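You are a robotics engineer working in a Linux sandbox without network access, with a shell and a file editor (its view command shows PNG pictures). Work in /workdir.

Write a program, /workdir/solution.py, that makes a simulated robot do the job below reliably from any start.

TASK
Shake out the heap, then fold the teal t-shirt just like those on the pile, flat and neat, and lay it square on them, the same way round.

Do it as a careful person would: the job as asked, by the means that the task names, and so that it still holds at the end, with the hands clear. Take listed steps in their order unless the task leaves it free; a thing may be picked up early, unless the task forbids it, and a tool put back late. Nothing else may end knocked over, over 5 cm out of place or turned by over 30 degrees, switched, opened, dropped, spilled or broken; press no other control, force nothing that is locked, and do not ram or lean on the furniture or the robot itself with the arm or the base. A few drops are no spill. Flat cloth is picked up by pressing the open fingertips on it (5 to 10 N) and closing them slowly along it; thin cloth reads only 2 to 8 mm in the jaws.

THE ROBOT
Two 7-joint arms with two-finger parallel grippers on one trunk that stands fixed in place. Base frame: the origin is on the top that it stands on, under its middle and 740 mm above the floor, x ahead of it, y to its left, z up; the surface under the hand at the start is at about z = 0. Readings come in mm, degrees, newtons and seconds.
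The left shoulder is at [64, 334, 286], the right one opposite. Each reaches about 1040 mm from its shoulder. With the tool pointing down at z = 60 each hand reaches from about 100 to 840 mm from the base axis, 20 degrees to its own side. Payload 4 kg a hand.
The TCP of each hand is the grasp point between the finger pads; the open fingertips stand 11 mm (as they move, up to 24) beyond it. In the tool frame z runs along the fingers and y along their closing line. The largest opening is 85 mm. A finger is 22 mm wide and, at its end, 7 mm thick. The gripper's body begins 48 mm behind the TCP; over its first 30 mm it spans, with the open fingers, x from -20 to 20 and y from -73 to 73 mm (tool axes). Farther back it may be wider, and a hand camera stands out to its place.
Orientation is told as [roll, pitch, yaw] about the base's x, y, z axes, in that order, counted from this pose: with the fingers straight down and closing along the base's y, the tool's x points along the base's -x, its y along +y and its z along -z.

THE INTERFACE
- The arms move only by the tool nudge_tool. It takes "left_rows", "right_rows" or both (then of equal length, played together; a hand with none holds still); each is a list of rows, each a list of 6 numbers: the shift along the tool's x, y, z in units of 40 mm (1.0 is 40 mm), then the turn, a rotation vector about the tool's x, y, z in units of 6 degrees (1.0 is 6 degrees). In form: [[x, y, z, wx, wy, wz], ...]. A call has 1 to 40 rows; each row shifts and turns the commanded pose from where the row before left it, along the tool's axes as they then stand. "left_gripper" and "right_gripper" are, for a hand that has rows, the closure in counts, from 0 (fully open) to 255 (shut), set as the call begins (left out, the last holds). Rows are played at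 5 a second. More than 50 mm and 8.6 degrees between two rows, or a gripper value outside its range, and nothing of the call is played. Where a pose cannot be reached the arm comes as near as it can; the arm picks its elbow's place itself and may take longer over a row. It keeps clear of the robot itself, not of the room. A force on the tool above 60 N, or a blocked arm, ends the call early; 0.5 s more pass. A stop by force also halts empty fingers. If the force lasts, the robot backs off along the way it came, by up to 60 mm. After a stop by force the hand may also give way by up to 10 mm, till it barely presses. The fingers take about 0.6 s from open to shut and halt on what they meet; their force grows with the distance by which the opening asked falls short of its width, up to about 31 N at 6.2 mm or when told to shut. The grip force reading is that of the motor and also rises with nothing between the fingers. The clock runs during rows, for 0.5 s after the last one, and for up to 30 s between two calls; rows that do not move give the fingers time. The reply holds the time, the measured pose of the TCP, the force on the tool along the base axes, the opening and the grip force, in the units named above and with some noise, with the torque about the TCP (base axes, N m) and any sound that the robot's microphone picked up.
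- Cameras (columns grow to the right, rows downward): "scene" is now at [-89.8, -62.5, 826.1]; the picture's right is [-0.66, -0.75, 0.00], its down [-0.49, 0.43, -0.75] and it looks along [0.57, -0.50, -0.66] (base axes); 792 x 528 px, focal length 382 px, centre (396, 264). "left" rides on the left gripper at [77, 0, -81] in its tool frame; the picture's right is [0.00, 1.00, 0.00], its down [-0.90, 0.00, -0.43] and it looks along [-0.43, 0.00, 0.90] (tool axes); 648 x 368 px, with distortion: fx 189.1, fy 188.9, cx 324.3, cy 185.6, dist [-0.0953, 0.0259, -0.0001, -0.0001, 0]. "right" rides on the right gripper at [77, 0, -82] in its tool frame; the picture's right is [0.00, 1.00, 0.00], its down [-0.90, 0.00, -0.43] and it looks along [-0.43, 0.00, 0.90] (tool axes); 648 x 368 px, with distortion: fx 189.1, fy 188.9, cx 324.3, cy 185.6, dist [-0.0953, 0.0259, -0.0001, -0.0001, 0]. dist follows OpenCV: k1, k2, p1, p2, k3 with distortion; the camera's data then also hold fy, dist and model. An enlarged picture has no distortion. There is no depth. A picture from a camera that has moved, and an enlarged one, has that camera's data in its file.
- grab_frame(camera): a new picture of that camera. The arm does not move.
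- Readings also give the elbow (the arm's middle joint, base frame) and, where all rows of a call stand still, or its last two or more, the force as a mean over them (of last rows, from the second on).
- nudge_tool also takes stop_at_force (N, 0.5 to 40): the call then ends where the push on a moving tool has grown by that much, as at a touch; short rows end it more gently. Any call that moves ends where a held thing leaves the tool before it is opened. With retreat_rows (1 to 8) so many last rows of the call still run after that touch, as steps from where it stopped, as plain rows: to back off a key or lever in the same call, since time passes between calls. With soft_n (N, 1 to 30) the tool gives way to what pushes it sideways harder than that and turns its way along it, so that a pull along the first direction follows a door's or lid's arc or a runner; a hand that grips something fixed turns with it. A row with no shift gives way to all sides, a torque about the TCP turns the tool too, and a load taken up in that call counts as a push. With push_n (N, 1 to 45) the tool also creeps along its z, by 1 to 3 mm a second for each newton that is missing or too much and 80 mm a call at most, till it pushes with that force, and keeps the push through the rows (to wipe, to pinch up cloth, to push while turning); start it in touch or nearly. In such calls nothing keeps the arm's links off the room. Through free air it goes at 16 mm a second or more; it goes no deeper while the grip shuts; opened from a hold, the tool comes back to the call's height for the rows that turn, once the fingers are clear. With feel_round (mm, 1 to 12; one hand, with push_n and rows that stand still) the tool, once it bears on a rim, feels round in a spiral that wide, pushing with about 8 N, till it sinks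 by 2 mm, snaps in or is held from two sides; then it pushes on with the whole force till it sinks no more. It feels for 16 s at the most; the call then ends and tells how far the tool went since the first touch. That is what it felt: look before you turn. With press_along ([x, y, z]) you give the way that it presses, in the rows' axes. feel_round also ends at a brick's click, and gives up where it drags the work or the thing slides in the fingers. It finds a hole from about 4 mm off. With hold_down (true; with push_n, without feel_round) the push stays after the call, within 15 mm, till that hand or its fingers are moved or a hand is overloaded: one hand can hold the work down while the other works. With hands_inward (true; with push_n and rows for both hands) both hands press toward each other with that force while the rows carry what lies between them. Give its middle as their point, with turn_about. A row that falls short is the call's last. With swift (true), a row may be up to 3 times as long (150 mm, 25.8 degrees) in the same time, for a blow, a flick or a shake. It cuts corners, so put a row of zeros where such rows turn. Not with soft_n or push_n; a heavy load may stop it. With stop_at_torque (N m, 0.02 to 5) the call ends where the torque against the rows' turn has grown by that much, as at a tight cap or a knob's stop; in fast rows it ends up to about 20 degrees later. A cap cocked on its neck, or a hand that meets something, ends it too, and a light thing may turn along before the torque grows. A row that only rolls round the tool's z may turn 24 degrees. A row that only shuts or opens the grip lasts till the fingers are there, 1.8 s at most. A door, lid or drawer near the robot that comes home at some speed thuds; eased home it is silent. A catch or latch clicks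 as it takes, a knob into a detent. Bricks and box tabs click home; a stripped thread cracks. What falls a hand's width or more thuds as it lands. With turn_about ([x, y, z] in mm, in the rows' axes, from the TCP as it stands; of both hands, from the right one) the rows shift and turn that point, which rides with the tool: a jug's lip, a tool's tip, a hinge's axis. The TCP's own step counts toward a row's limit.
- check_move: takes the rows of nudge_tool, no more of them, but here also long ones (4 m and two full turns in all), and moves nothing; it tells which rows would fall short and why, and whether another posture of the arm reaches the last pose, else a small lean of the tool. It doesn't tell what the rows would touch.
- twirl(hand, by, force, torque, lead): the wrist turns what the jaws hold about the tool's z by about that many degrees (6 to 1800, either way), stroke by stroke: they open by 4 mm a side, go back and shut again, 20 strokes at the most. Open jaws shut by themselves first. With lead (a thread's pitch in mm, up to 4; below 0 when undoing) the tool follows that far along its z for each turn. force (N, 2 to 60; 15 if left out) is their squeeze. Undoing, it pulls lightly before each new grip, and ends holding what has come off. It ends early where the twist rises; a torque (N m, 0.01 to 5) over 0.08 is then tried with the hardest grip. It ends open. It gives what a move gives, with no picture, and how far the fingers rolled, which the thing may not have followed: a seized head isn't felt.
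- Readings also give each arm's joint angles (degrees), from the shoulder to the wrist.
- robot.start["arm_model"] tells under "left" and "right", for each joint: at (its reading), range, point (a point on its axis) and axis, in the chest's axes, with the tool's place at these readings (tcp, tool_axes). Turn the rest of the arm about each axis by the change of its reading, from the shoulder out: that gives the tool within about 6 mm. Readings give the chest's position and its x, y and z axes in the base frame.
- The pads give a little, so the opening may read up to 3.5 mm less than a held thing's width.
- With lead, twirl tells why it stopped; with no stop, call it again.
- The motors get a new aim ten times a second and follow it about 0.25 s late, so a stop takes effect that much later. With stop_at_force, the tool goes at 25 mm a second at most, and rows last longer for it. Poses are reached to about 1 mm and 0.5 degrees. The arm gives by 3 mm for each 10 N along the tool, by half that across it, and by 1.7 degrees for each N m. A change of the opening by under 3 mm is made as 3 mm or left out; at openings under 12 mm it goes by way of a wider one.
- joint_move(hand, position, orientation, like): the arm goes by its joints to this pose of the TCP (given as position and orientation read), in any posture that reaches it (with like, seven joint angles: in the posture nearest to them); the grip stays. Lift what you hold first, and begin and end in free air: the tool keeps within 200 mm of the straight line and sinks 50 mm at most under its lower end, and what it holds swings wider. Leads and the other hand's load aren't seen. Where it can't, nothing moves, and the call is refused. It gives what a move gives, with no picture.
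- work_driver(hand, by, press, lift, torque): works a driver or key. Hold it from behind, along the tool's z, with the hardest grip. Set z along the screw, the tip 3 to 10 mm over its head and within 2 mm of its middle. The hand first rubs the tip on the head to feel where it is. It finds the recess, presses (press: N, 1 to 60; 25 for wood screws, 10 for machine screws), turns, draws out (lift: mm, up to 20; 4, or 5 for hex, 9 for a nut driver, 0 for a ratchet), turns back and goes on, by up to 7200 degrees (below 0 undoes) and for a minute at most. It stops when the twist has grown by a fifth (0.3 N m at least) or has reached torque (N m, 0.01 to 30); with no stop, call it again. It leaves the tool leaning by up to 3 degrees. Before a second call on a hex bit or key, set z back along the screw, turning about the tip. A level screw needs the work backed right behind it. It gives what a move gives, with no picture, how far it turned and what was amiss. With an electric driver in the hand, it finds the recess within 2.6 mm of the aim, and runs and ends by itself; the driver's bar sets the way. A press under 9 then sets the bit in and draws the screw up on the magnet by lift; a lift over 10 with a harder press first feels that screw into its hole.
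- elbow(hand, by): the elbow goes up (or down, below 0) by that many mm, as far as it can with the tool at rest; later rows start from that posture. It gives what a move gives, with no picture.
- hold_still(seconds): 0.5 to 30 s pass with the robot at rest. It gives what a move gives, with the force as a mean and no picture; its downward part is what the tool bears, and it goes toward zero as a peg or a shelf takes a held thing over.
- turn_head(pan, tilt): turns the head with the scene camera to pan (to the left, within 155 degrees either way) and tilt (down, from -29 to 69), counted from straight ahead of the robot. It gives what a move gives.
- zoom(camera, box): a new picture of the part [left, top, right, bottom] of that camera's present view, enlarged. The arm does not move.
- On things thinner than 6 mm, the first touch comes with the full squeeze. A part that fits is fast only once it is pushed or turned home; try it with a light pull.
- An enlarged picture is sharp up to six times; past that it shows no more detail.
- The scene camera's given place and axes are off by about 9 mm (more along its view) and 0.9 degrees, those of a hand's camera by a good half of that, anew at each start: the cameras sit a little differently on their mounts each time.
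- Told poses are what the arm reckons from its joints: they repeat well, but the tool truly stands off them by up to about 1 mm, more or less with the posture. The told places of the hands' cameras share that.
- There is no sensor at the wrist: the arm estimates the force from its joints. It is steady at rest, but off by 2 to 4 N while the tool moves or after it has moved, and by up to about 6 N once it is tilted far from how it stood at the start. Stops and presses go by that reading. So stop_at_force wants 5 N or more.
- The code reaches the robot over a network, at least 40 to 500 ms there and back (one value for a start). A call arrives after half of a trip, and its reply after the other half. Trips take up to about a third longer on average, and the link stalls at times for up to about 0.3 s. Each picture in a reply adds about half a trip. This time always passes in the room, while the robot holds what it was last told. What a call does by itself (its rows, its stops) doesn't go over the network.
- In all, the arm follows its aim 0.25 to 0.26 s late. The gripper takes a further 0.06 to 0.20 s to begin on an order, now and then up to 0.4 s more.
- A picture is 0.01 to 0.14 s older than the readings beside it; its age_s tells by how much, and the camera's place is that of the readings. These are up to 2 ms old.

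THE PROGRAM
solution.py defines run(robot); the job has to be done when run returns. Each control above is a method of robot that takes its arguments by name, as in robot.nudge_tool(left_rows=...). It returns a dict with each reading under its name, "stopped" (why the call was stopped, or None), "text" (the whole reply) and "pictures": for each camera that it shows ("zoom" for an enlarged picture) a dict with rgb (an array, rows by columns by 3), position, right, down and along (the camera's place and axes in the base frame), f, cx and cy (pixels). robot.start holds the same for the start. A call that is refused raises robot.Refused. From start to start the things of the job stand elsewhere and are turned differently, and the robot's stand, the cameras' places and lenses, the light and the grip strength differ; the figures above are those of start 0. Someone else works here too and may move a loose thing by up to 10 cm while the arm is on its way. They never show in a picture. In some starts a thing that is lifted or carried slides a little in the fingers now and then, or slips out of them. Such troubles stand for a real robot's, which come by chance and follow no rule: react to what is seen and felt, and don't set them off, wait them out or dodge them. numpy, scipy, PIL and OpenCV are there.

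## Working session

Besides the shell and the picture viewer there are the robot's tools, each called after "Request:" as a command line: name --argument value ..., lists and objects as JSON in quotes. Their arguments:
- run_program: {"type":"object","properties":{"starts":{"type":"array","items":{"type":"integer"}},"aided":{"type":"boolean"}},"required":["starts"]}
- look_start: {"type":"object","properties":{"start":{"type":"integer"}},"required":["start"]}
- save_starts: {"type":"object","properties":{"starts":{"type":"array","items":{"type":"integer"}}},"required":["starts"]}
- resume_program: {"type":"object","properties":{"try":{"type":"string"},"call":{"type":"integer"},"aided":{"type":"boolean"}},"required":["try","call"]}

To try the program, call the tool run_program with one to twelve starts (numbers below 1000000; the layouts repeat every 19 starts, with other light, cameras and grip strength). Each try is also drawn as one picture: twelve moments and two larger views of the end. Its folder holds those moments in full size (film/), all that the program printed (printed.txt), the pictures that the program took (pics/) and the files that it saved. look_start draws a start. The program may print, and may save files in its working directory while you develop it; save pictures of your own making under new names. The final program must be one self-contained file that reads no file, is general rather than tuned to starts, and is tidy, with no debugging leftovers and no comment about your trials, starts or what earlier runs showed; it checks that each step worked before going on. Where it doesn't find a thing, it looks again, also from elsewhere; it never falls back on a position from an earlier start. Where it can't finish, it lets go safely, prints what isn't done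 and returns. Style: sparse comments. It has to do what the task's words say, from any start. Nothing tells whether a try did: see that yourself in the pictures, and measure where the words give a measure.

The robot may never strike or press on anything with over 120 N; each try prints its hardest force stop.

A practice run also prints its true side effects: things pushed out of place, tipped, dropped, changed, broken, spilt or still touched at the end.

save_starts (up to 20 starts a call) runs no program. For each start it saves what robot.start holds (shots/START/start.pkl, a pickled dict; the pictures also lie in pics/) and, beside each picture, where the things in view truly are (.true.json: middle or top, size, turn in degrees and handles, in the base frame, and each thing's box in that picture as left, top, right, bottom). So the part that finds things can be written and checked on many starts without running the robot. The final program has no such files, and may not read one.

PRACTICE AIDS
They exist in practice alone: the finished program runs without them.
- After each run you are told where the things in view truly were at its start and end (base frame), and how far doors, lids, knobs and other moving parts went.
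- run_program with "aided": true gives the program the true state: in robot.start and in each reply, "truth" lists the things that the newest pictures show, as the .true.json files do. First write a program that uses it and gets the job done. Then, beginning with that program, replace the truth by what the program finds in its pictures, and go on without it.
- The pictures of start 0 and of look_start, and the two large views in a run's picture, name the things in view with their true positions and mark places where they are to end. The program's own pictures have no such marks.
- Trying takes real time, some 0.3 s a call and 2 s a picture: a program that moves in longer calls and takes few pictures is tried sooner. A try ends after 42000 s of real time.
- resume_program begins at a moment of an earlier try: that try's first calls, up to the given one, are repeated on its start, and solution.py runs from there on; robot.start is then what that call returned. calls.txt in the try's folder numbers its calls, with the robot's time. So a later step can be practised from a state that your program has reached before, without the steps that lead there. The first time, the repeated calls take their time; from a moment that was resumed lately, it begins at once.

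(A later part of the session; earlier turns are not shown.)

```bash
cd /workdir; ls -R runs/003_start0; cat runs/003_start0/calls.txt; grep -n "position':" runs/003_start0/printed.txt | cut -c1-400; head -40 runs/003_start0/printed.txt | cut -c1-200
```

```text
runs/003_start0:
calls.txt
film
film.png
looks.pkl
pics
printed.txt
solution.py

runs/003_start0/film:
00_0s.png
01_1s.png
02_1s.png
03_3s.png
04_5s.png
05_7s.png
06_7s.png
07_11s.png
08_13s.png
09_15s.png
10_15s.png
11_17s.png

runs/003_start0/pics:
000_left.json
000_left.png
000_right.json
000_right.png
000_scene.json
000_scene.png
002_scene.json
002_scene.png
004_scene.json
004_scene.png
006_scene.json
006_scene.png
008_scene.json
008_scene.png
010_scene.json
010_scene.png
012_scene.json
012_scene.png
013_zoom.json
013_zoom.png
015_scene.json
015_scene.png
016_zoom.json
016_zoom.png
017_zoom.json
017_zoom.png
018_zoom.json
018_zoom.png
1 1.3 s turn_head
2 1.3 s grab_frame
3 3.1 s turn_head
4 3.1 s grab_frame
5 4.9 s turn_head
6 5.0 s grab_frame
7 6.9 s turn_head
8 6.9 s grab_frame
9 11.0 s turn_head
10 11.1 s grab_frame
11 13.3 s turn_head
12 13.4 s grab_frame
13 13.5 s zoom
14 14.9 s turn_head
15 15.0 s grab_frame
16 15.1 s zoom
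17 15.2 s zoom
18 15.2 s zoom
19 16.6 s nudge_tool
20 16.6 s check_move
21 16.7 s check_move
3:{'position': array([-91.1, -39.6, 804.9]), 'right': array([-0.4984, -0.867 ,  0.    ]), 'down': array([-0.7103,  0.4083, -0.5734]), 'along': array([ 0.4971, -0.2858, -0.8193]), 'f': 1440.4, 'cx': 418.6, 'cy': 558.2, 'age_s': 0.122, 'rgb': (528, 792, 3)}
4:{'position': array([-80.6,   1.7, 804.9]), 'right': array([ 0.0219, -0.9998,  0.    ]), 'down': array([-0.8191, -0.0179, -0.5734]), 'along': array([ 0.5733,  0.0126, -0.8193]), 'f': 1440.4, 'cx': 396.0, 'cy': 215.0, 'age_s': 0.104, 'rgb': (528, 792, 3)}
5:{'position': array([380.3, -49.2, 453.1]), 'right': array([-1.4e-03,  1.0e+00, -1.0e-04]), 'down': array([0.901 , 0.0013, 0.4337]), 'along': array([ 4.337e-01,  5.000e-04, -9.010e-01]), 'f': 404.2, 'cx': 239.6, 'cy': 362.2, 'age_s': 0.109, 'rgb': (372, 648, 3)}
[{'name': 'teal t-shirt', 'centre': [622.0, -431.0, 32.0], 'corners': [[734.0, -440.0, 4.0], [534.0, -338.0, 9.0], [513.0, -425.0, 2.0], [724.0, -496.0, 4.0]], 'top_z': 112.0, 'own_corners': [[693.0, 
taken ['stopped', 'text', 'taken', 'truth', 'pictures']
{'position': array([-91.1, -39.6, 804.9]), 'right': array([-0.4984, -0.867 ,  0.    ]), 'down': array([-0.7103,  0.4083, -0.5734]), 'along': array([ 0.4971, -0.2858, -0.8193]), 'f': 1440.4, 'cx': 418.
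{'position': array([-80.6,   1.7, 804.9]), 'right': array([ 0.0219, -0.9998,  0.    ]), 'down': array([-0.8191, -0.0179, -0.5734]), 'along': array([ 0.5733,  0.0126, -0.8193]), 'f': 1440.4, 'cx': 396.
{'position': array([380.3, -49.2, 453.1]), 'right': array([-1.4e-03,  1.0e+00, -1.0e-04]), 'down': array([0.901 , 0.0013, 0.4337]), 'along': array([ 4.337e-01,  5.000e-04, -9.010e-01]), 'f': 404.2, 'c
time_s: 16.6
left_position: [458.6, -48.6, 292.6]
left_orientation: [0.0, -0.1, 0.1]
left_contact_force: [2.4, -0.8, 1.6]
left_wrist_torque: [0.18, 0.22, 0.1]
left_opening: 85.3
left_finger_force: 0.0
left_joint angles: [43.6, 34.2, 0.2, 61.6, 0.0, 84.1, 136.4]
left_elbow: [235.0, 171.0, 634.0]
right_position: [433.2, -595.1, 311.9]
right_orientation: [0.0, 0.0, 0.1]
right_contact_force: [0.0, -0.4, -0.4]
right_wrist_torque: [0.01, 0.0, 0.04]
right_opening: 85.3
right_finger_force: 0.1
right_joint angles: [-20.2, 21.1, 22.8, 80.6, -8.1, 79.9, -136.9]
right_elbow: [202.0, -389.1, 676.9]
left joints allow a turn about the tool's z of: [50.0, -340.0]
chest position: [0.1, 0.1, 285.6]
chest axes: [[1.0, 0.0, 0.0], [0.0, 1.0, 0.0], [0.0, 0.0, 1.0]]
head pan, tilt: [1.3, 55.0] []
{'stopped': None, 'text': 'every row is in reach', 'every row is in reach': '', 'truth': [{'name': 'teal t-shirt', 'centre': [622.0, -431.0, 32.0], 'corners': [[734.0, -440.0, 4.0], [534.0, -338.0, 9.
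{'stopped': None, 'text': 'left hand would fall short: row 1, 2, 3, 4 (row 1: joint 4 at its end (1 is at the shoulder); short by 52.0 mm and 0.0 degrees; no clear posture reaches the last pose from h
```

View /workdir/runs/003_start0/film.png

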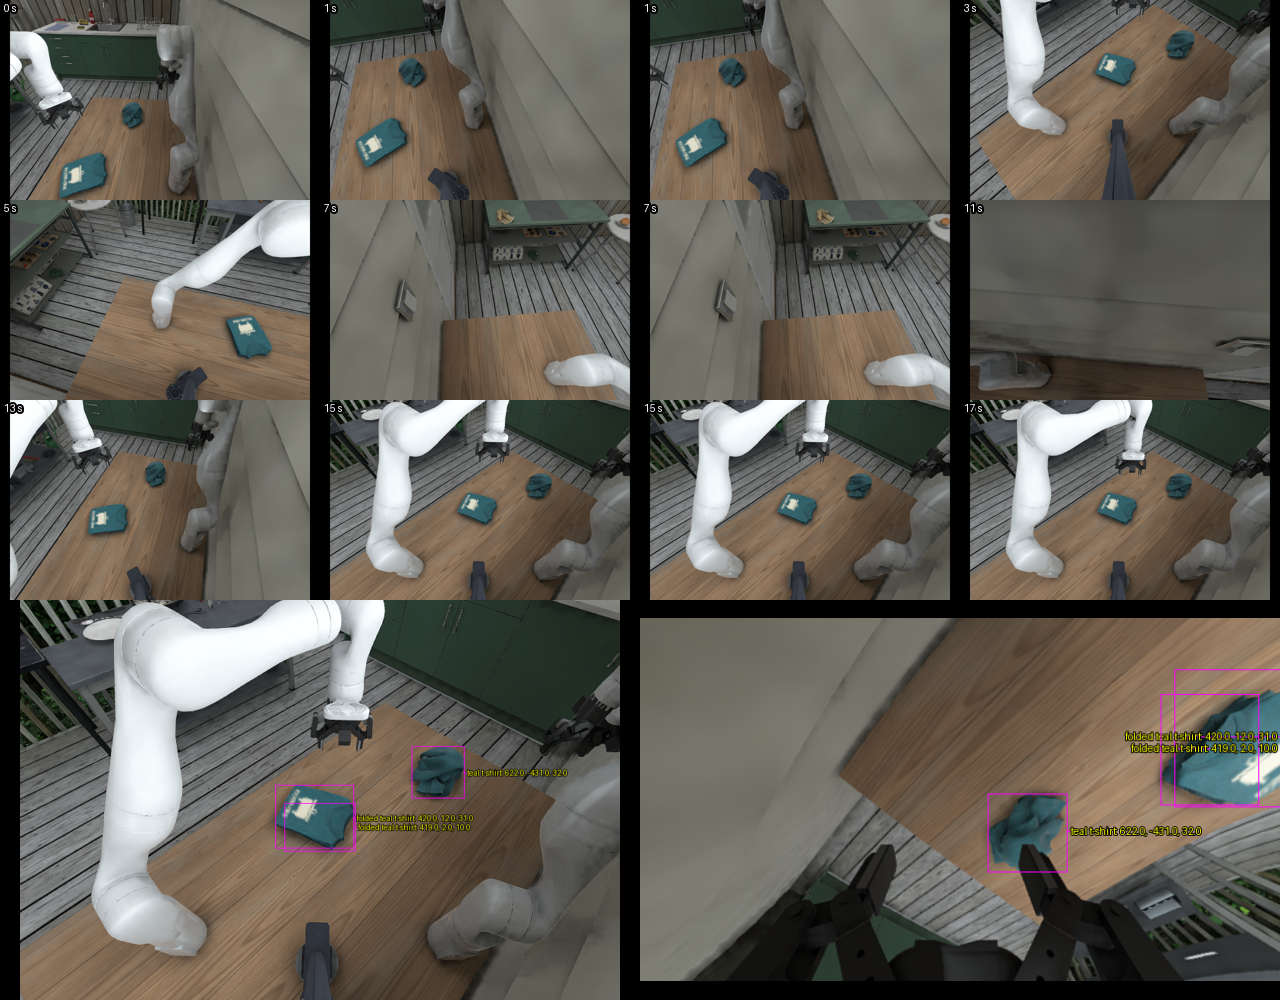

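```bash
cd /workdir; python3 - <<'E'
import cv2, numpy as np
d='runs/003_start0/pics/'
a=cv2.imread(d+'013_zoom.png');b=cv2.imread(d+'016_zoom.png');c=cv2.imread(d+'017_zoom.png');e=cv2.imread(d+'018_zoom.png')
c=cv2.resize(c,(792,455));e=cv2.resize(e,(792,455))
cv2.imwrite('v/a.png',np.vstack([np.hstack([a,b]),np.hstack([c,e])]))
E
```

```text
(no output)
```

View /workdir/v/a.png

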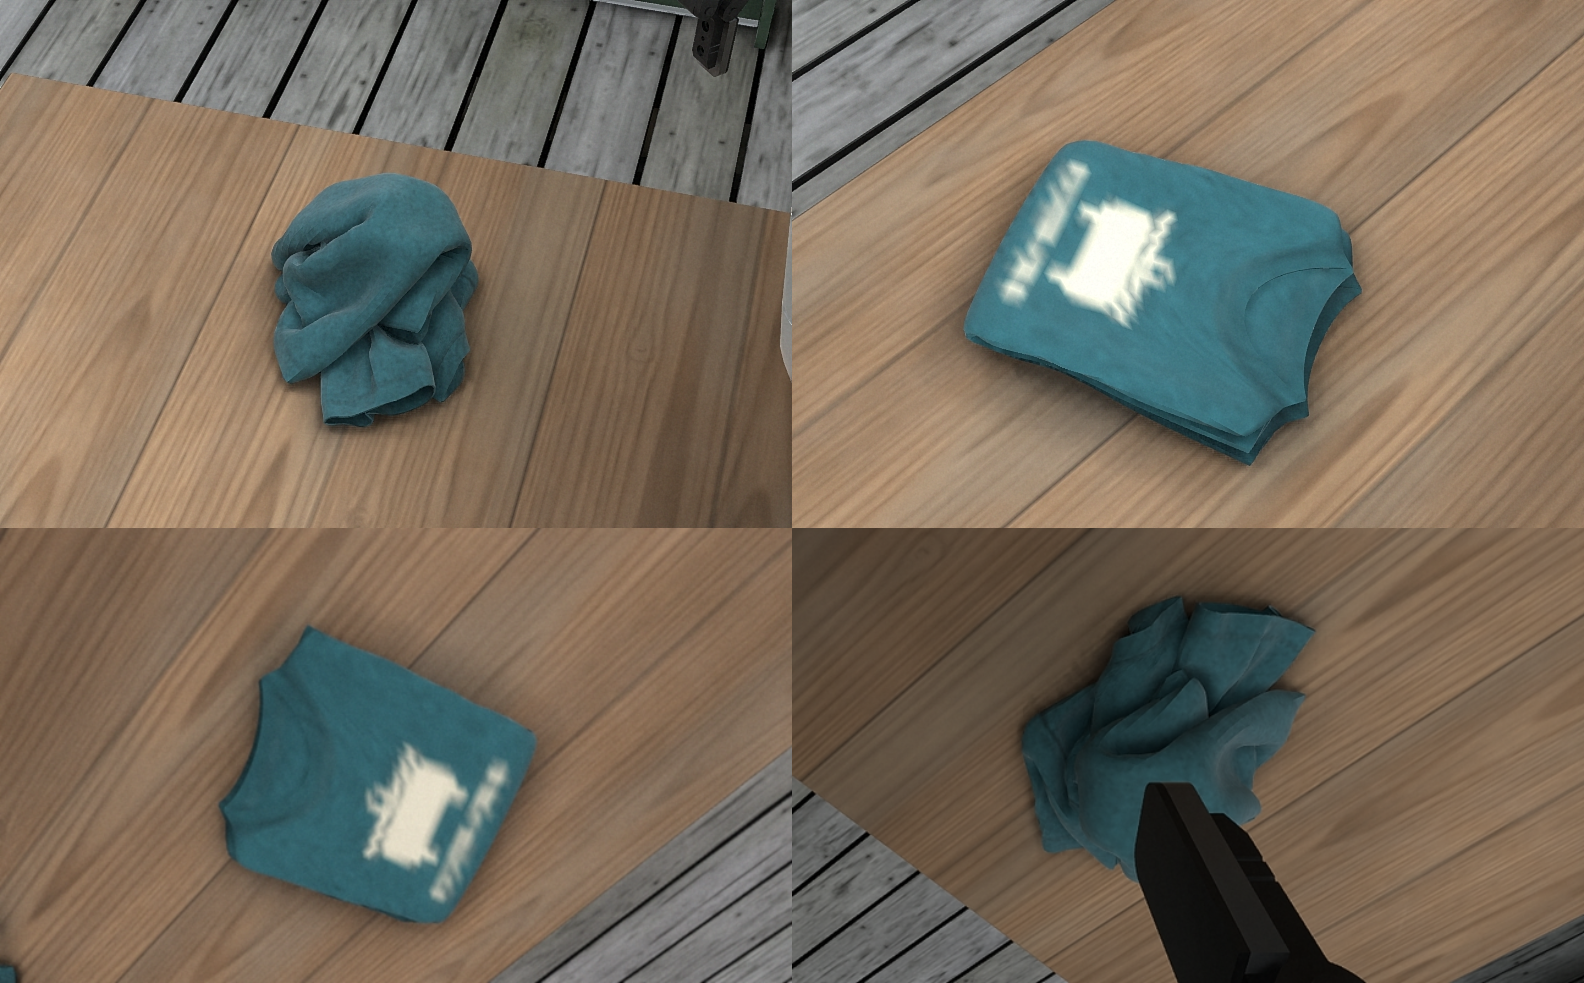

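```bash
cd /workdir; cat > solution.py <<'E'
def run(robot):
    for pan,tilt in [(-70,62),(0,62),(70,62),(145,62)]:
        r=robot.turn_head(pan=pan,tilt=tilt)
        r=robot.grab_frame(camera='scene')
E
```

```text
(no output)
```

Request:
run_program --starts '[0,1,2,3,4,5,6,7,8,9]' --aided true

```text
start 0: the program ran to its end; ended at 7 s after 8 calls; force stops 0; side effects: none; picture: runs/004_start0/film.png
truly, at the start (base frame, mm): teal t-shirt middle [622.0, -431.0, 32.0], its own corners (two of the hem, then the upper outer ends) [[693.0, -396.0, 1.0], [629.0, -431.0, 1.0], [540.0, -356.0, 1.0], [701.0, -481.0, 1.0]], the middle of its top edge [535.0, -439.0, 5.0], 20% lying open; folded teal t-shirt middle [420.0, 12.0, 31.0], turned 159.0 degrees; folded teal t-shirt middle [419.0, 2.0, 10.0], turned 157.0 degrees
truly, at the end (base frame, mm): teal t-shirt middle [622.0, -431.0, 32.0], its own corners (two of the hem, then the upper outer ends) [[693.0, -396.0, 1.0], [629.0, -431.0, 1.0], [540.0, -356.0, 1.0], [701.0, -481.0, 1.0]], the middle of its top edge [535.0, -439.0, 5.0], 20% lying open; folded teal t-shirt middle [420.0, 12.0, 31.0], turned 159.0 degrees; folded teal t-shirt middle [419.0, 2.0, 10.0], turned 157.0 degrees

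start 1: the program ran to its end; ended at 8 s after 8 calls; force stops 0; side effects: none; picture: runs/004_start1/film.png
truly, at the start (base frame, mm): teal t-shirt middle [365.0, -442.0, 32.0], its own corners (two of the hem, then the upper outer ends) [[415.0, -381.0, 1.0], [371.0, -439.0, 1.0], [259.0, -408.0, 1.0], [457.0, -455.0, 1.0]], the middle of its top edge [289.0, -486.0, 5.0], 20% lying open; folded teal t-shirt middle [207.0, -36.0, 31.0], turned 134.0 degrees; folded teal t-shirt middle [201.0, -44.0, 10.0], turned 131.0 degrees
truly, at the end (base frame, mm): teal t-shirt middle [365.0, -442.0, 32.0], its own corners (two of the hem, then the upper outer ends) [[415.0, -381.0, 1.0], [371.0, -439.0, 1.0], [259.0, -408.0, 1.0], [457.0, -455.0, 1.0]], the middle of its top edge [289.0, -486.0, 5.0], 20% lying open; folded teal t-shirt middle [207.0, -36.0, 31.0], turned 134.0 degrees; folded teal t-shirt middle [201.0, -44.0, 10.0], turned 131.0 degrees

start 2: the program ran to its end; ended at 8 s after 8 calls; force stops 0; side effects: none; picture: runs/004_start2/film.png
truly, at the start (base frame, mm): teal t-shirt middle [146.0, -190.0, 32.0], its own corners (two of the hem, then the upper outer ends) [[225.0, -204.0, 1.0], [152.0, -194.0, 1.0], [124.0, -82.0, 1.0], [181.0, -278.0, 1.0]], the middle of its top edge [71.0, -146.0, 5.0], 20% lying open
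truly, at the end (base frame, mm): teal t-shirt middle [146.0, -190.0, 32.0], its own corners (two of the hem, then the upper outer ends) [[225.0, -204.0, 1.0], [152.0, -194.0, 1.0], [124.0, -82.0, 1.0], [181.0, -278.0, 1.0]], the middle of its top edge [71.0, -146.0, 5.0], 20% lying open

start 3: the program ran to its end; ended at 8 s after 8 calls; force stops 0; side effects: none; picture: runs/004_start3/film.png
truly, at the start (base frame, mm): teal t-shirt middle [219.0, -258.0, 32.0], its own corners (two of the hem, then the upper outer ends) [[291.0, -223.0, 1.0], [226.0, -258.0, 1.0], [137.0, -183.0, 1.0], [298.0, -308.0, 1.0]], the middle of its top edge [132.0, -266.0, 5.0], 20% lying open
truly, at the end (base frame, mm): teal t-shirt middle [219.0, -258.0, 32.0], its own corners (two of the hem, then the upper outer ends) [[291.0, -223.0, 1.0], [226.0, -258.0, 1.0], [137.0, -183.0, 1.0], [298.0, -308.0, 1.0]], the middle of its top edge [132.0, -266.0, 5.0], 20% lying open

start 4: the program ran to its end; ended at 7 s after 8 calls; force stops 0; side effects: none; picture: runs/004_start4/film.png
truly, at the start (base frame, mm): teal t-shirt middle [133.0, -587.0, 32.0], its own corners (two of the hem, then the upper outer ends) [[211.0, -570.0, 1.0], [140.0, -588.0, 1.0], [72.0, -494.0, 1.0], [197.0, -655.0, 1.0]], the middle of its top edge [47.0, -574.0, 5.0], 21% lying open; folded teal t-shirt middle [392.0, -25.0, 31.0], turned 59.0 degrees; folded teal t-shirt middle [384.0, -28.0, 10.0], turned 56.0 degrees
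truly, at the end (base frame, mm): teal t-shirt middle [133.0, -587.0, 32.0], its own corners (two of the hem, then the upper outer ends) [[211.0, -570.0, 1.0], [140.0, -588.0, 1.0], [72.0, -494.0, 1.0], [197.0, -655.0, 1.0]], the middle of its top edge [47.0, -574.0, 5.0], 21% lying open; folded teal t-shirt middle [392.0, -25.0, 31.0], turned 59.0 degrees; folded teal t-shirt middle [384.0, -28.0, 10.0], turned 56.0 degrees

start 5: the program ran to its end; ended at 8 s after 8 calls; force stops 0; side effects: none; picture: runs/004_start5/film.png
truly, at the start (base frame, mm): teal t-shirt middle [196.0, -38.0, 32.0], its own corners (two of the hem, then the upper outer ends) [[188.0, 41.0, 1.0], [198.0, -31.0, 1.0], [96.0, -88.0, 1.0], [271.0, 18.0, 1.0]], the middle of its top edge [173.0, -122.0, 5.0], 21% lying open
truly, at the end (base frame, mm): teal t-shirt middle [196.0, -38.0, 32.0], its own corners (two of the hem, then the upper outer ends) [[188.0, 41.0, 1.0], [198.0, -31.0, 1.0], [96.0, -88.0, 1.0], [271.0, 18.0, 1.0]], the middle of its top edge [173.0, -122.0, 5.0], 21% lying open

start 6: the program ran to its end; ended at 12 s after 8 calls; force stops 0; side effects: none; picture: runs/004_start6/film.png
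truly, at the start (base frame, mm): teal t-shirt middle [523.0, -578.0, 32.0], its own corners (two of the hem, then the upper outer ends) [[561.0, -508.0, 1.0], [528.0, -573.0, 1.0], [413.0, -563.0, 1.0], [616.0, -573.0, 1.0]], the middle of its top edge [456.0, -634.0, 5.0], 20% lying open; folded teal t-shirt middle [246.0, 3.0, 31.0], turned 124.0 degrees; folded teal t-shirt middle [238.0, -2.0, 10.0], turned 122.0 degrees
truly, at the end (base frame, mm): teal t-shirt middle [523.0, -578.0, 32.0], its own corners (two of the hem, then the upper outer ends) [[561.0, -508.0, 1.0], [528.0, -573.0, 1.0], [413.0, -563.0, 1.0], [616.0, -573.0, 1.0]], the middle of its top edge [456.0, -634.0, 5.0], 20% lying open; folded teal t-shirt middle [246.0, 3.0, 31.0], turned 124.0 degrees; folded teal t-shirt middle [238.0, -2.0, 10.0], turned 122.0 degrees

start 7: the program ran to its end; ended at 9 s after 8 calls; force stops 0; side effects: none; picture: runs/004_start7/film.png
truly, at the start (base frame, mm): teal t-shirt middle [531.0, -341.0, 32.0], its own corners (two of the hem, then the upper outer ends) [[598.0, -298.0, 1.0], [538.0, -340.0, 1.0], [441.0, -276.0, 1.0], [615.0, -382.0, 1.0]], the middle of its top edge [446.0, -359.0, 5.0], 21% lying open; folded teal t-shirt middle [364.0, 169.0, 31.0], turned 126.0 degrees; folded teal t-shirt middle [355.0, 164.0, 10.0], turned 123.0 degrees
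truly, at the end (base frame, mm): teal t-shirt middle [531.0, -341.0, 32.0], its own corners (two of the hem, then the upper outer ends) [[598.0, -298.0, 1.0], [538.0, -340.0, 1.0], [441.0, -276.0, 1.0], [615.0, -382.0, 1.0]], the middle of its top edge [446.0, -359.0, 5.0], 21% lying open; folded teal t-shirt middle [364.0, 169.0, 31.0], turned 126.0 degrees; folded teal t-shirt middle [355.0, 164.0, 10.0], turned 123.0 degrees

start 8: the program ran to its end; ended at 9 s after 8 calls; force stops 0; side effects: none; picture: runs/004_start8/film.png
truly, at the start (base frame, mm): teal t-shirt middle [308.0, -54.0, 32.0], its own corners (two of the hem, then the upper outer ends) [[270.0, 16.0, 1.0], [307.0, -47.0, 1.0], [236.0, -139.0, 1.0], [355.0, 26.0, 1.0]], the middle of its top edge [320.0, -141.0, 5.0], 20% lying open
truly, at the end (base frame, mm): teal t-shirt middle [308.0, -54.0, 32.0], its own corners (two of the hem, then the upper outer ends) [[270.0, 16.0, 1.0], [307.0, -47.0, 1.0], [236.0, -139.0, 1.0], [355.0, 26.0, 1.0]], the middle of its top edge [320.0, -141.0, 5.0], 20% lying open

start 9: the program ran to its end; ended at 7 s after 8 calls; force stops 0; side effects: none; picture: runs/004_start9/film.png
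truly, at the start (base frame, mm): teal t-shirt middle [211.0, -502.0, 32.0], its own corners (two of the hem, then the upper outer ends) [[285.0, -530.0, 1.0], [216.0, -507.0, 1.0], [209.0, -391.0, 1.0], [229.0, -594.0, 1.0]], the middle of its top edge [145.0, -445.0, 5.0], 21% lying open; folded teal t-shirt middle [366.0, -37.0, 31.0], turned 60.0 degrees; folded teal t-shirt middle [358.0, -40.0, 10.0], turned 58.0 degrees
truly, at the end (base frame, mm): teal t-shirt middle [211.0, -502.0, 32.0], its own corners (two of the hem, then the upper outer ends) [[285.0, -530.0, 1.0], [216.0, -507.0, 1.0], [209.0, -391.0, 1.0], [229.0, -594.0, 1.0]], the middle of its top edge [145.0, -445.0, 5.0], 21% lying open; folded teal t-shirt middle [366.0, -37.0, 31.0], turned 60.0 degrees; folded teal t-shirt middle [358.0, -40.0, 10.0], turned 58.0 degrees
```

Request:
run_program --starts '[10,11,12,13,14,15,16,17,18]' --aided true

```text
start 10: the program ran to its end; ended at 9 s after 8 calls; force stops 0; side effects: none; picture: runs/005_start10/film.png
truly, at the start (base frame, mm): teal t-shirt middle [485.0, -241.0, 32.0], its own corners (two of the hem, then the upper outer ends) [[545.0, -188.0, 1.0], [492.0, -239.0, 1.0], [387.0, -190.0, 1.0], [574.0, -269.0, 1.0]], the middle of its top edge [403.0, -271.0, 5.0], 20% lying open
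truly, at the end (base frame, mm): teal t-shirt middle [485.0, -241.0, 32.0], its own corners (two of the hem, then the upper outer ends) [[545.0, -188.0, 1.0], [492.0, -239.0, 1.0], [387.0, -190.0, 1.0], [574.0, -269.0, 1.0]], the middle of its top edge [403.0, -271.0, 5.0], 20% lying open

start 11: the program ran to its end; ended at 10 s after 8 calls; force stops 0; side effects: none; picture: runs/005_start11/film.png
truly, at the start (base frame, mm): teal t-shirt middle [499.0, -453.0, 32.0], its own corners (two of the hem, then the upper outer ends) [[535.0, -381.0, 1.0], [505.0, -448.0, 1.0], [389.0, -442.0, 1.0], [592.0, -445.0, 1.0]], the middle of its top edge [435.0, -512.0, 5.0], 20% lying open; folded teal t-shirt middle [255.0, -22.0, 31.0], turned 114.0 degrees; folded teal t-shirt middle [250.0, -31.0, 10.0], turned 112.0 degrees
truly, at the end (base frame, mm): teal t-shirt middle [499.0, -453.0, 32.0], its own corners (two of the hem, then the upper outer ends) [[535.0, -381.0, 1.0], [505.0, -448.0, 1.0], [389.0, -442.0, 1.0], [592.0, -445.0, 1.0]], the middle of its top edge [435.0, -512.0, 5.0], 20% lying open; folded teal t-shirt middle [255.0, -22.0, 31.0], turned 114.0 degrees; folded teal t-shirt middle [250.0, -31.0, 10.0], turned 112.0 degrees

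start 12: the program ran to its end; ended at 10 s after 8 calls; force stops 0; side effects: none; picture: runs/005_start12/film.png
truly, at the start (base frame, mm): teal t-shirt middle [199.0, -473.0, 32.0], its own corners (two of the hem, then the upper outer ends) [[277.0, -489.0, 1.0], [205.0, -477.0, 1.0], [181.0, -364.0, 1.0], [231.0, -561.0, 1.0]], the middle of its top edge [125.0, -427.0, 5.0], 20% lying open; folded teal t-shirt middle [371.0, -113.0, 31.0], turned 68.0 degrees; folded teal t-shirt middle [362.0, -117.0, 10.0], turned 65.0 degrees
truly, at the end (base frame, mm): teal t-shirt middle [199.0, -473.0, 32.0], its own corners (two of the hem, then the upper outer ends) [[277.0, -489.0, 1.0], [205.0, -477.0, 1.0], [181.0, -364.0, 1.0], [231.0, -561.0, 1.0]], the middle of its top edge [125.0, -427.0, 5.0], 20% lying open; folded teal t-shirt middle [371.0, -113.0, 31.0], turned 68.0 degrees; folded teal t-shirt middle [362.0, -117.0, 10.0], turned 65.0 degrees

start 13: the program ran to its end; ended at 12 s after 8 calls; force stops 0; side effects: none; picture: runs/005_start13/film.png
truly, at the start (base frame, mm): teal t-shirt middle [609.0, -430.0, 32.0], its own corners (two of the hem, then the upper outer ends) [[657.0, -366.0, 1.0], [615.0, -426.0, 1.0], [502.0, -400.0, 1.0], [702.0, -439.0, 1.0]], the middle of its top edge [536.0, -476.0, 5.0], 20% lying open; folded teal t-shirt middle [395.0, -2.0, 31.0], turned 131.0 degrees; folded teal t-shirt middle [388.0, -8.0, 10.0], turned 128.0 degrees
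truly, at the end (base frame, mm): teal t-shirt middle [609.0, -430.0, 32.0], its own corners (two of the hem, then the upper outer ends) [[657.0, -366.0, 1.0], [615.0, -426.0, 1.0], [502.0, -400.0, 1.0], [702.0, -439.0, 1.0]], the middle of its top edge [536.0, -476.0, 5.0], 20% lying open; folded teal t-shirt middle [395.0, -2.0, 31.0], turned 131.0 degrees; folded teal t-shirt middle [388.0, -8.0, 10.0], turned 128.0 degrees

start 14: the program ran to its end; ended at 8 s after 8 calls; force stops 0; side effects: none; picture: runs/005_start14/film.png
truly, at the start (base frame, mm): teal t-shirt middle [359.0, -60.0, 32.0], its own corners (two of the hem, then the upper outer ends) [[349.0, 19.0, 1.0], [361.0, -53.0, 1.0], [261.0, -113.0, 1.0], [432.0, -1.0, 1.0]], the middle of its top edge [338.0, -144.0, 5.0], 21% lying open
truly, at the end (base frame, mm): teal t-shirt middle [359.0, -60.0, 32.0], its own corners (two of the hem, then the upper outer ends) [[349.0, 19.0, 1.0], [361.0, -53.0, 1.0], [261.0, -113.0, 1.0], [432.0, -1.0, 1.0]], the middle of its top edge [338.0, -144.0, 5.0], 21% lying open

start 15: the program ran to its end; ended at 10 s after 8 calls; force stops 0; side effects: none; picture: runs/005_start15/film.png
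truly, at the start (base frame, mm): teal t-shirt middle [245.0, -266.0, 32.0], its own corners (two of the hem, then the upper outer ends) [[325.0, -273.0, 1.0], [252.0, -269.0, 1.0], [214.0, -160.0, 1.0], [287.0, -350.0, 1.0]], the middle of its top edge [167.0, -228.0, 5.0], 21% lying open
truly, at the end (base frame, mm): teal t-shirt middle [245.0, -266.0, 32.0], its own corners (two of the hem, then the upper outer ends) [[325.0, -273.0, 1.0], [252.0, -269.0, 1.0], [214.0, -160.0, 1.0], [287.0, -350.0, 1.0]], the middle of its top edge [167.0, -228.0, 5.0], 21% lying open

start 16: the program ran to its end; ended at 8 s after 8 calls; force stops 0; side effects: none; picture: runs/005_start16/film.png
truly, at the start (base frame, mm): teal t-shirt middle [379.0, -56.0, 32.0], its own corners (two of the hem, then the upper outer ends) [[382.0, 23.0, 1.0], [382.0, -50.0, 1.0], [275.0, -93.0, 1.0], [460.0, -10.0, 1.0]], the middle of its top edge [346.0, -137.0, 5.0], 20% lying open
truly, at the end (base frame, mm): teal t-shirt middle [379.0, -56.0, 32.0], its own corners (two of the hem, then the upper outer ends) [[382.0, 23.0, 1.0], [382.0, -50.0, 1.0], [275.0, -93.0, 1.0], [460.0, -10.0, 1.0]], the middle of its top edge [346.0, -137.0, 5.0], 20% lying open

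start 17: the program ran to its end; ended at 8 s after 8 calls; force stops 0; side effects: none; picture: runs/005_start17/film.png
truly, at the start (base frame, mm): teal t-shirt middle [315.0, -63.0, 32.0], its own corners (two of the hem, then the upper outer ends) [[293.0, 14.0, 1.0], [316.0, -56.0, 1.0], [227.0, -130.0, 1.0], [378.0, 6.0, 1.0]], the middle of its top edge [308.0, -150.0, 5.0], 20% lying open
truly, at the end (base frame, mm): teal t-shirt middle [315.0, -63.0, 32.0], its own corners (two of the hem, then the upper outer ends) [[293.0, 14.0, 1.0], [316.0, -56.0, 1.0], [227.0, -130.0, 1.0], [378.0, 6.0, 1.0]], the middle of its top edge [308.0, -150.0, 5.0], 20% lying open

start 18: the program ran to its end; ended at 9 s after 8 calls; force stops 0; side effects: none; picture: runs/005_start18/film.png
truly, at the start (base frame, mm): teal t-shirt middle [267.0, -311.0, 32.0], its own corners (two of the hem, then the upper outer ends) [[339.0, -278.0, 1.0], [274.0, -311.0, 1.0], [187.0, -233.0, 1.0], [344.0, -364.0, 1.0]], the middle of its top edge [180.0, -316.0, 5.0], 21% lying open; folded teal t-shirt middle [362.0, 158.0, 31.0], turned 89.0 degrees; folded teal t-shirt middle [352.0, 157.0, 10.0], turned 86.0 degrees
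truly, at the end (base frame, mm): teal t-shirt middle [267.0, -311.0, 32.0], its own corners (two of the hem, then the upper outer ends) [[339.0, -278.0, 1.0], [274.0, -311.0, 1.0], [187.0, -233.0, 1.0], [344.0, -364.0, 1.0]], the middle of its top edge [180.0, -316.0, 5.0], 21% lying open; folded teal t-shirt middle [362.0, 158.0, 31.0], turned 89.0 degrees; folded teal t-shirt middle [352.0, 157.0, 10.0], turned 86.0 degrees
```

```bash
cd /workdir; cat > vis.py <<'E'
import cv2, json, glob, numpy as np
def load(path):
    p=json.load(open(path[:-4]+'.json'))
    for k in ('position','right','down','along','dist'):
        if k in p: p[k]=np.array(p[k],float)
    p['rgb']=cv2.imread(path)[:,:,::-1].copy()
    return p
def project(p,P):
    d=np.asarray(P,float)-p['position']; z=d@p['along']
    zz=np.maximum(z,1e-3)
    x=(d@p['right'])/zz; y=(d@p['down'])/zz
    if 'dist' in p:
        k=p['dist']; r2=np.minimum(x*x+y*y,8); g=1+k[0]*r2+k[1]*r2*r2
        x,y=x*g,y*g
    return np.stack([p['cx']+p['f']*x, p['cy']+p.get('fy',p['f'])*y],-1), z
def ortho(p,x0,x1,y0,y1,res,z=0):
    xs=np.arange(x1,x0,-res); ys=np.arange(y1,y0,-res)
    X,Y=np.meshgrid(xs,ys,indexing='ij')
    uv,d=project(p,np.stack([X,Y,np.full_like(X,z,dtype=float)],-1))
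    h,w=p['rgb'].shape[:2]
    ok=(d>10)&(uv[...,0]>0)&(uv[...,0]<w-1)&(uv[...,1]>0)&(uv[...,1]<h-1)
    im=cv2.remap(p['rgb'],uv[...,0].astype('f4'),uv[...,1].astype('f4'),cv2.INTER_LINEAR)
    im[~ok]=0
    return im,ok,uv
E
python3 - <<'E'
from vis import *
ims=[]
for i in range(19):
    d=glob.glob(f'runs/00[45]_start{i}/pics')[0]
    best=None
    for f in sorted(glob.glob(d+'/*scene.png'))[1:]:
        p=load(f); im,ok,uv=ortho(p,-1000,1100,-1050,1050,5.4)
        sc=np.where(ok,-np.abs(uv[...,0]-396),-1e9)
        if best is None: best=sc;out=im
        else:
            m=sc>best; out[m]=im[m]; best=np.maximum(best,sc)
    out=out[:,:,::-1].copy()
    px=lambda x,y:(int((1050-y)/5.4),int((1100-x)/5.4))
    for y in (334,-334):
        cv2.circle(out,px(64,y),3,(0,0,255),-1)
    cv2.circle(out,px(0,0),3,(0,255,255),-1)
    cv2.putText(out,str(i),(5,25),0,0.9,(0,0,255),2)
    ims.append(out)
ims.append(ims[0]*0)
cv2.imwrite('v/a.png',np.vstack([np.hstack(ims[r*5:r*5+5]) for r in range(4)]))
E
```

```text
(no output)
```

View /workdir/v/a.png

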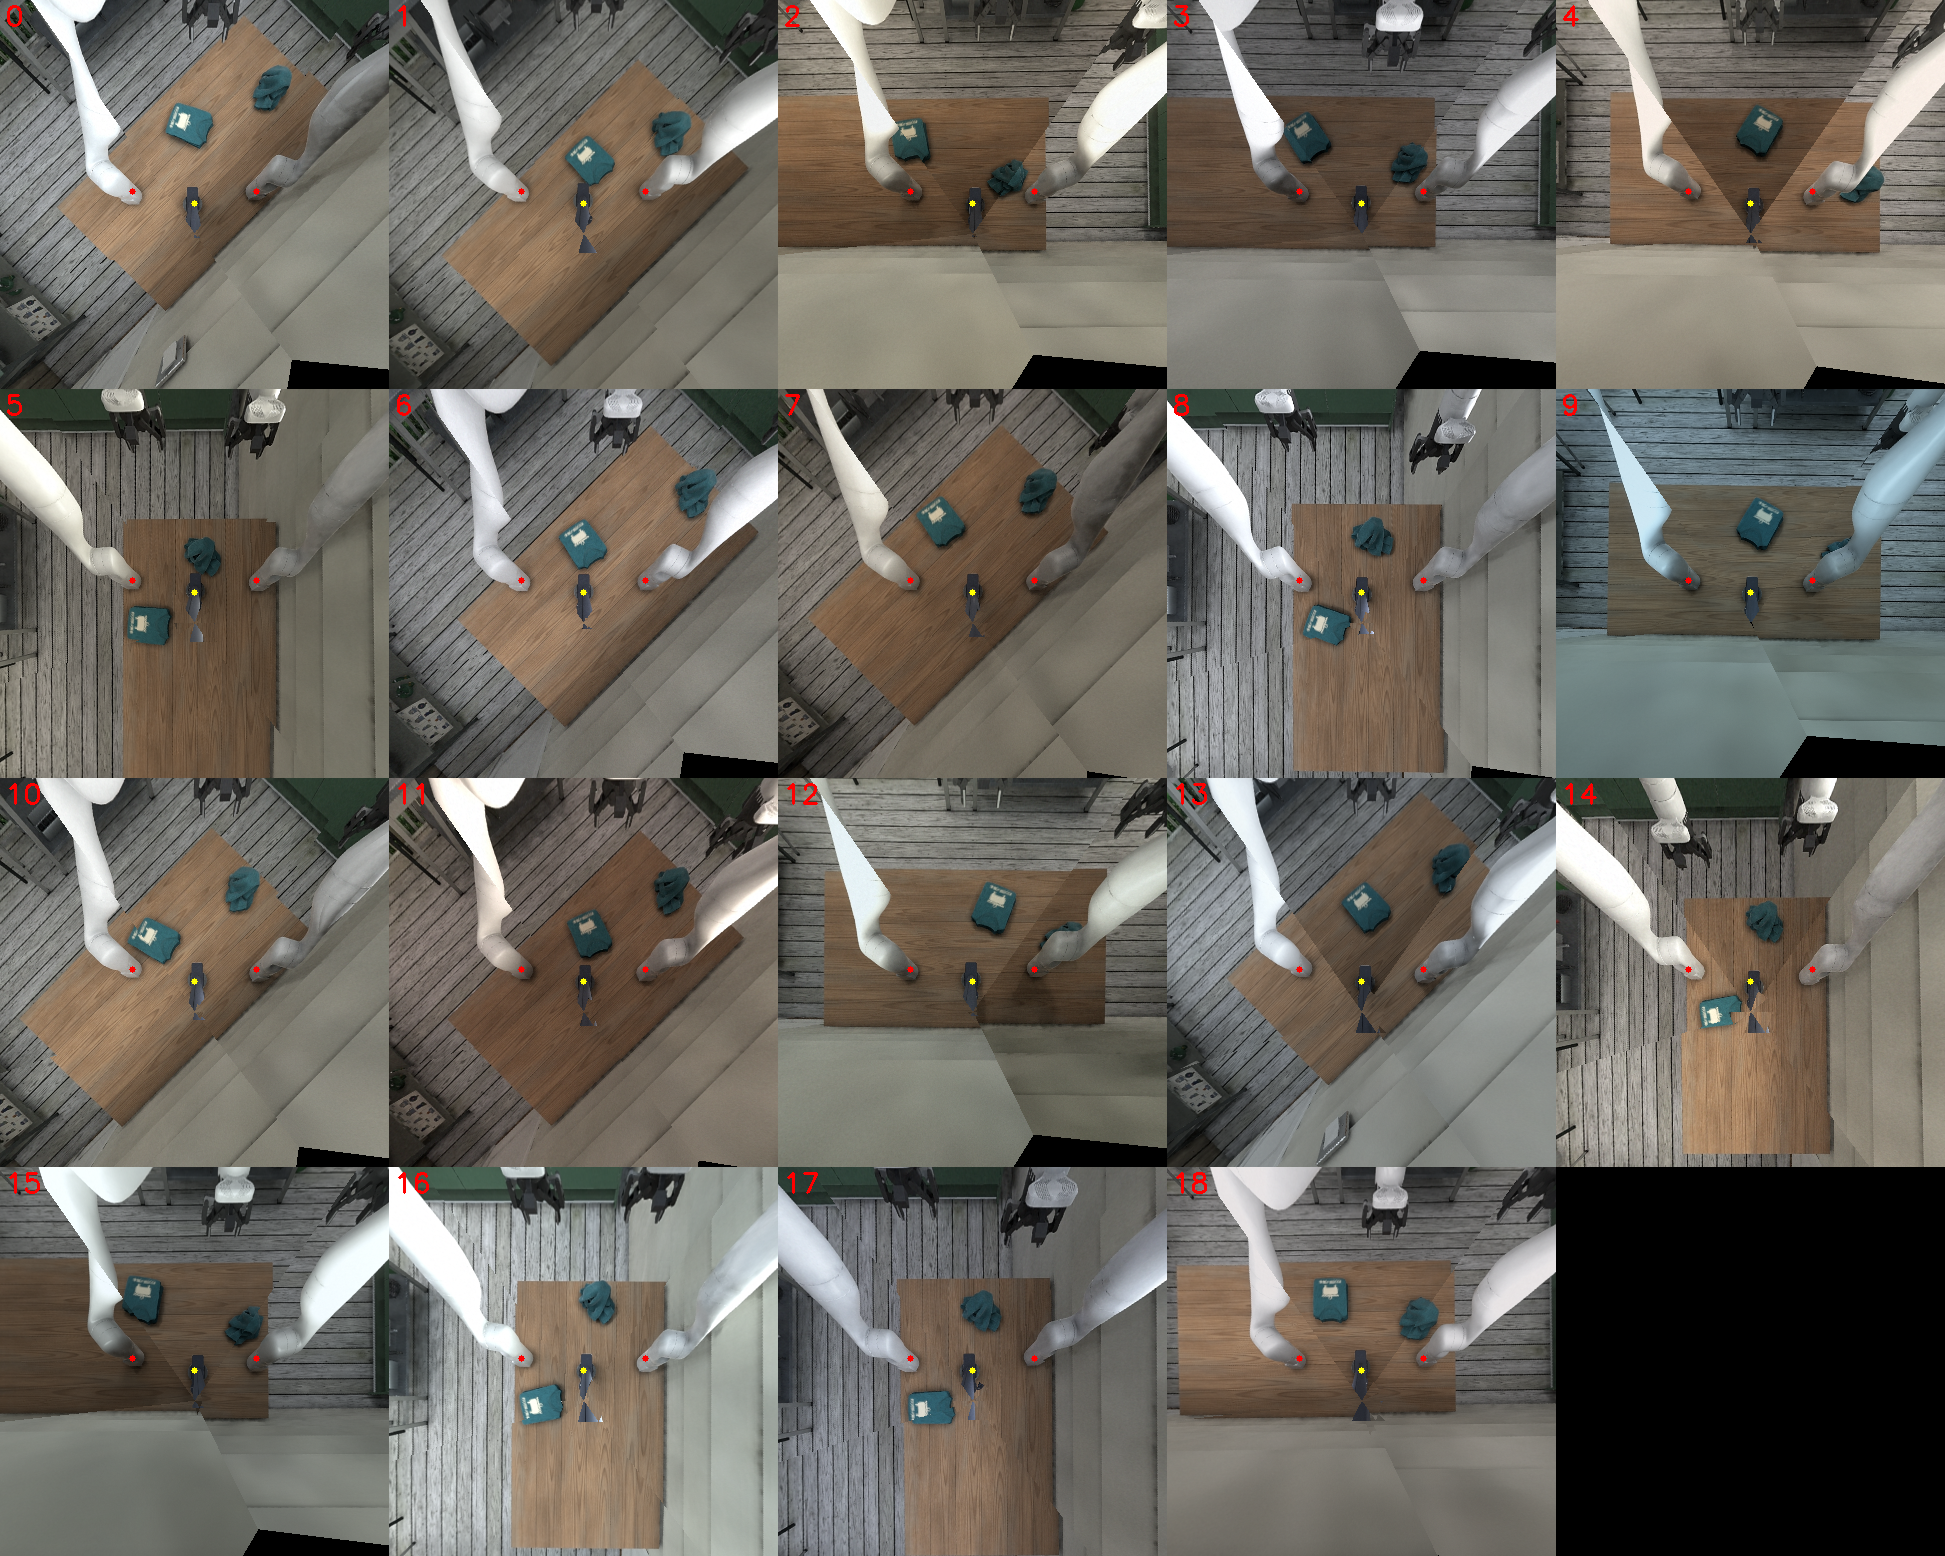

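```bash
cd /workdir; cat > lib0.py <<'E'
import numpy as np, cv2, pickle, time
from scipy.spatial.transform import Rotation as Rot, Slerp
R0=np.diag([-1.,1,-1])
def rot_of(o): return Rot.from_euler('xyz',o,degrees=True).as_matrix()@R0
def down(yaw): return rot_of([0,0,yaw])
def project(p,P):
    d=np.asarray(P,float)-p['position']; z=d@p['along']
    zz=np.maximum(z,1e-3)
    x=(d@p['right'])/zz; y=(d@p['down'])/zz
    if 'dist' in p:
        k=p['dist']; r2=np.minimum(x*x+y*y,8); g=1+k[0]*r2+k[1]*r2*r2
        x,y=x*g,y*g
    return np.stack([p['cx']+p['f']*x, p['cy']+p.get('fy',p['f'])*y],-1), z
class Bot:
    def __init__(s,robot):
        s.robot=robot; s.r=robot.start; s.truth=None
        if 'left_position' not in s.r: s.r=robot.hold_still(seconds=0.5)
    def pos(s,h): return np.array(s.r[h+'_position'],float)
    def rot(s,h): return rot_of(s.r[h+'_orientation'])
    def force(s,h): return np.array(s.r[h+'_contact_force'],float)
    def opening(s,h): return s.r[h+'_opening']
    def take(s,r):
        if 'left_position' in r: s.r=r
        return r
    def move(s,step=40,turn=8,n=None,grip=None,hold=0,**kw):
        goals={h:kw.pop(h) for h in ('left','right') if h in kw}
        paths={}
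        for h,g in goals.items():
            if not isinstance(g,list): g=[g]
            cur=(s.pos(h),s.rot(h)); path=[cur]
            for w in g:
                p,R=w if isinstance(w,tuple) else (w,None)
                path.append((np.array(p,float) if p is not None else path[-1][0],path[-1][1] if R is None else R))
            paths[h]=path
        rows={h:[] for h in paths}
        for k in range(len(next(iter(paths.values())))-1):
            m=n or 1
            if not n:
              for h,P in paths.items():
                m=max(m,int(np.ceil(np.linalg.norm(P[k+1][0]-P[k][0])/step)),int(np.ceil(np.degrees(Rot.from_matrix(P[k][1].T@P[k+1][1]).magnitude())/turn)))
            for h,P in paths.items():
                w=Rot.from_matrix(P[k][1].T@P[k+1][1]).as_rotvec()/m; d=(P[k+1][0]-P[k][0])/m; R=P[k][1]
                for i in range(m):
                    rows[h].append(list(R.T@d/40)+list(np.degrees(w)/6)); R=R@Rot.from_rotvec(w).as_matrix()
        for h in rows: rows[h]+=[[0.]*6]*hold
        N=len(next(iter(rows.values())))
        for i in range(0,N,40):
            a={h+'_rows':[[float(x) for x in r] for r in rows[h][i:i+40]] for h in rows}
            if grip is not None:
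                for h in rows:
                    g=grip.get(h) if isinstance(grip,dict) else grip
                    if g is not None: a[h+'_gripper']=int(g)
            r=s.take(s.robot.nudge_tool(**a,**kw))
            if r['stopped']: print('stopped:',r['stopped']); break
        return r
    def grip(s,hands,g,rows=4,**kw):
        a={}
        for h in hands: a[h+'_rows']=[[0.]*6]*rows; a[h+'_gripper']=int(g)
        return s.take(s.robot.nudge_tool(**a,**kw))
    def shot(s,c='scene'):
        r=s.robot.grab_frame(camera=c); s.truth=r.get('truth',s.truth); return r['pictures'][c]
    def aim(s,P):
        d=np.array(P,float)-[-160,0,830]
        s.take(s.robot.turn_head(pan=float(np.degrees(np.arctan2(d[1],d[0]))),tilt=float(np.clip(np.degrees(np.arctan2(-d[2],np.hypot(d[0],d[1])-80)),-29,69))))
    def zoom(s,p,P,rad,c='scene'):
        uv,z=project(p,P); k=p['f']*rad/z; h,w=p['rgb'].shape[:2]
        r=s.robot.zoom(camera=c,box=[int(max(0,uv[0]-k*1.5)),int(max(0,uv[1]-k)),int(min(w,uv[0]+k*1.5)),int(min(h,uv[1]+k))]); s.truth=r.get('truth',s.truth)
        return r['pictures']['zoom']
    def say(s,t,h):
        print(t,h,s.r['time_s'],s.pos(h),s.r[h+'_orientation'],'F',s.force(h),'open',s.opening(h),s.r[h+'_finger_force'],'q',s.r[h+'_joint angles'])
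    def shirt(s):
        return [t for t in s.truth if t['name']=='teal t-shirt'][0]
E
cat > exp.py <<'E'
def run(robot):
    b=Bot(robot); t0=time.time()
    s=[t for t in robot.start['truth'] if t['name']=='teal t-shirt'][0]
    c=np.array(s['own_corners'][2])*0.9+0.1*np.array(s['centre'])
    h='right'
    b.move(right=(np.r_[c[:2],200],down(0)),left=(np.array([400,330,370]),down(0)),grip=120); b.say('over',h)
    b.shot('right')
    b.move(right=np.r_[c[:2],50]); b.say('low',h)
    b.move(right=np.r_[c[:2],0],step=10,stop_at_force=7); b.say('touch',h)
    b.shot('right')
    b.grip([h],255,rows=6); b.say('shut',h)
    b.shot('right')
    b.move(right=np.r_[c[:2],200]); b.say('lift',h)
    b.aim([350,-100,150])
    b.shot()
    b.move(right=(np.array([420,-80,560]),rot_of([0,-30,0]))); b.say('high',h)
    p=b.shot(); print(b.shirt())
    b.zoom(p,[420,-80,280],330)
    b.move(left=(np.array([420,330,300]),rot_of([-80,0,0])@Rot.from_euler('z',90,degrees=True).as_matrix())); b.say('cam','left')
    b.shot('left')
    print(b.shirt())
E
cat lib0.py exp.py > solution.py
```

```text
(no output)
```

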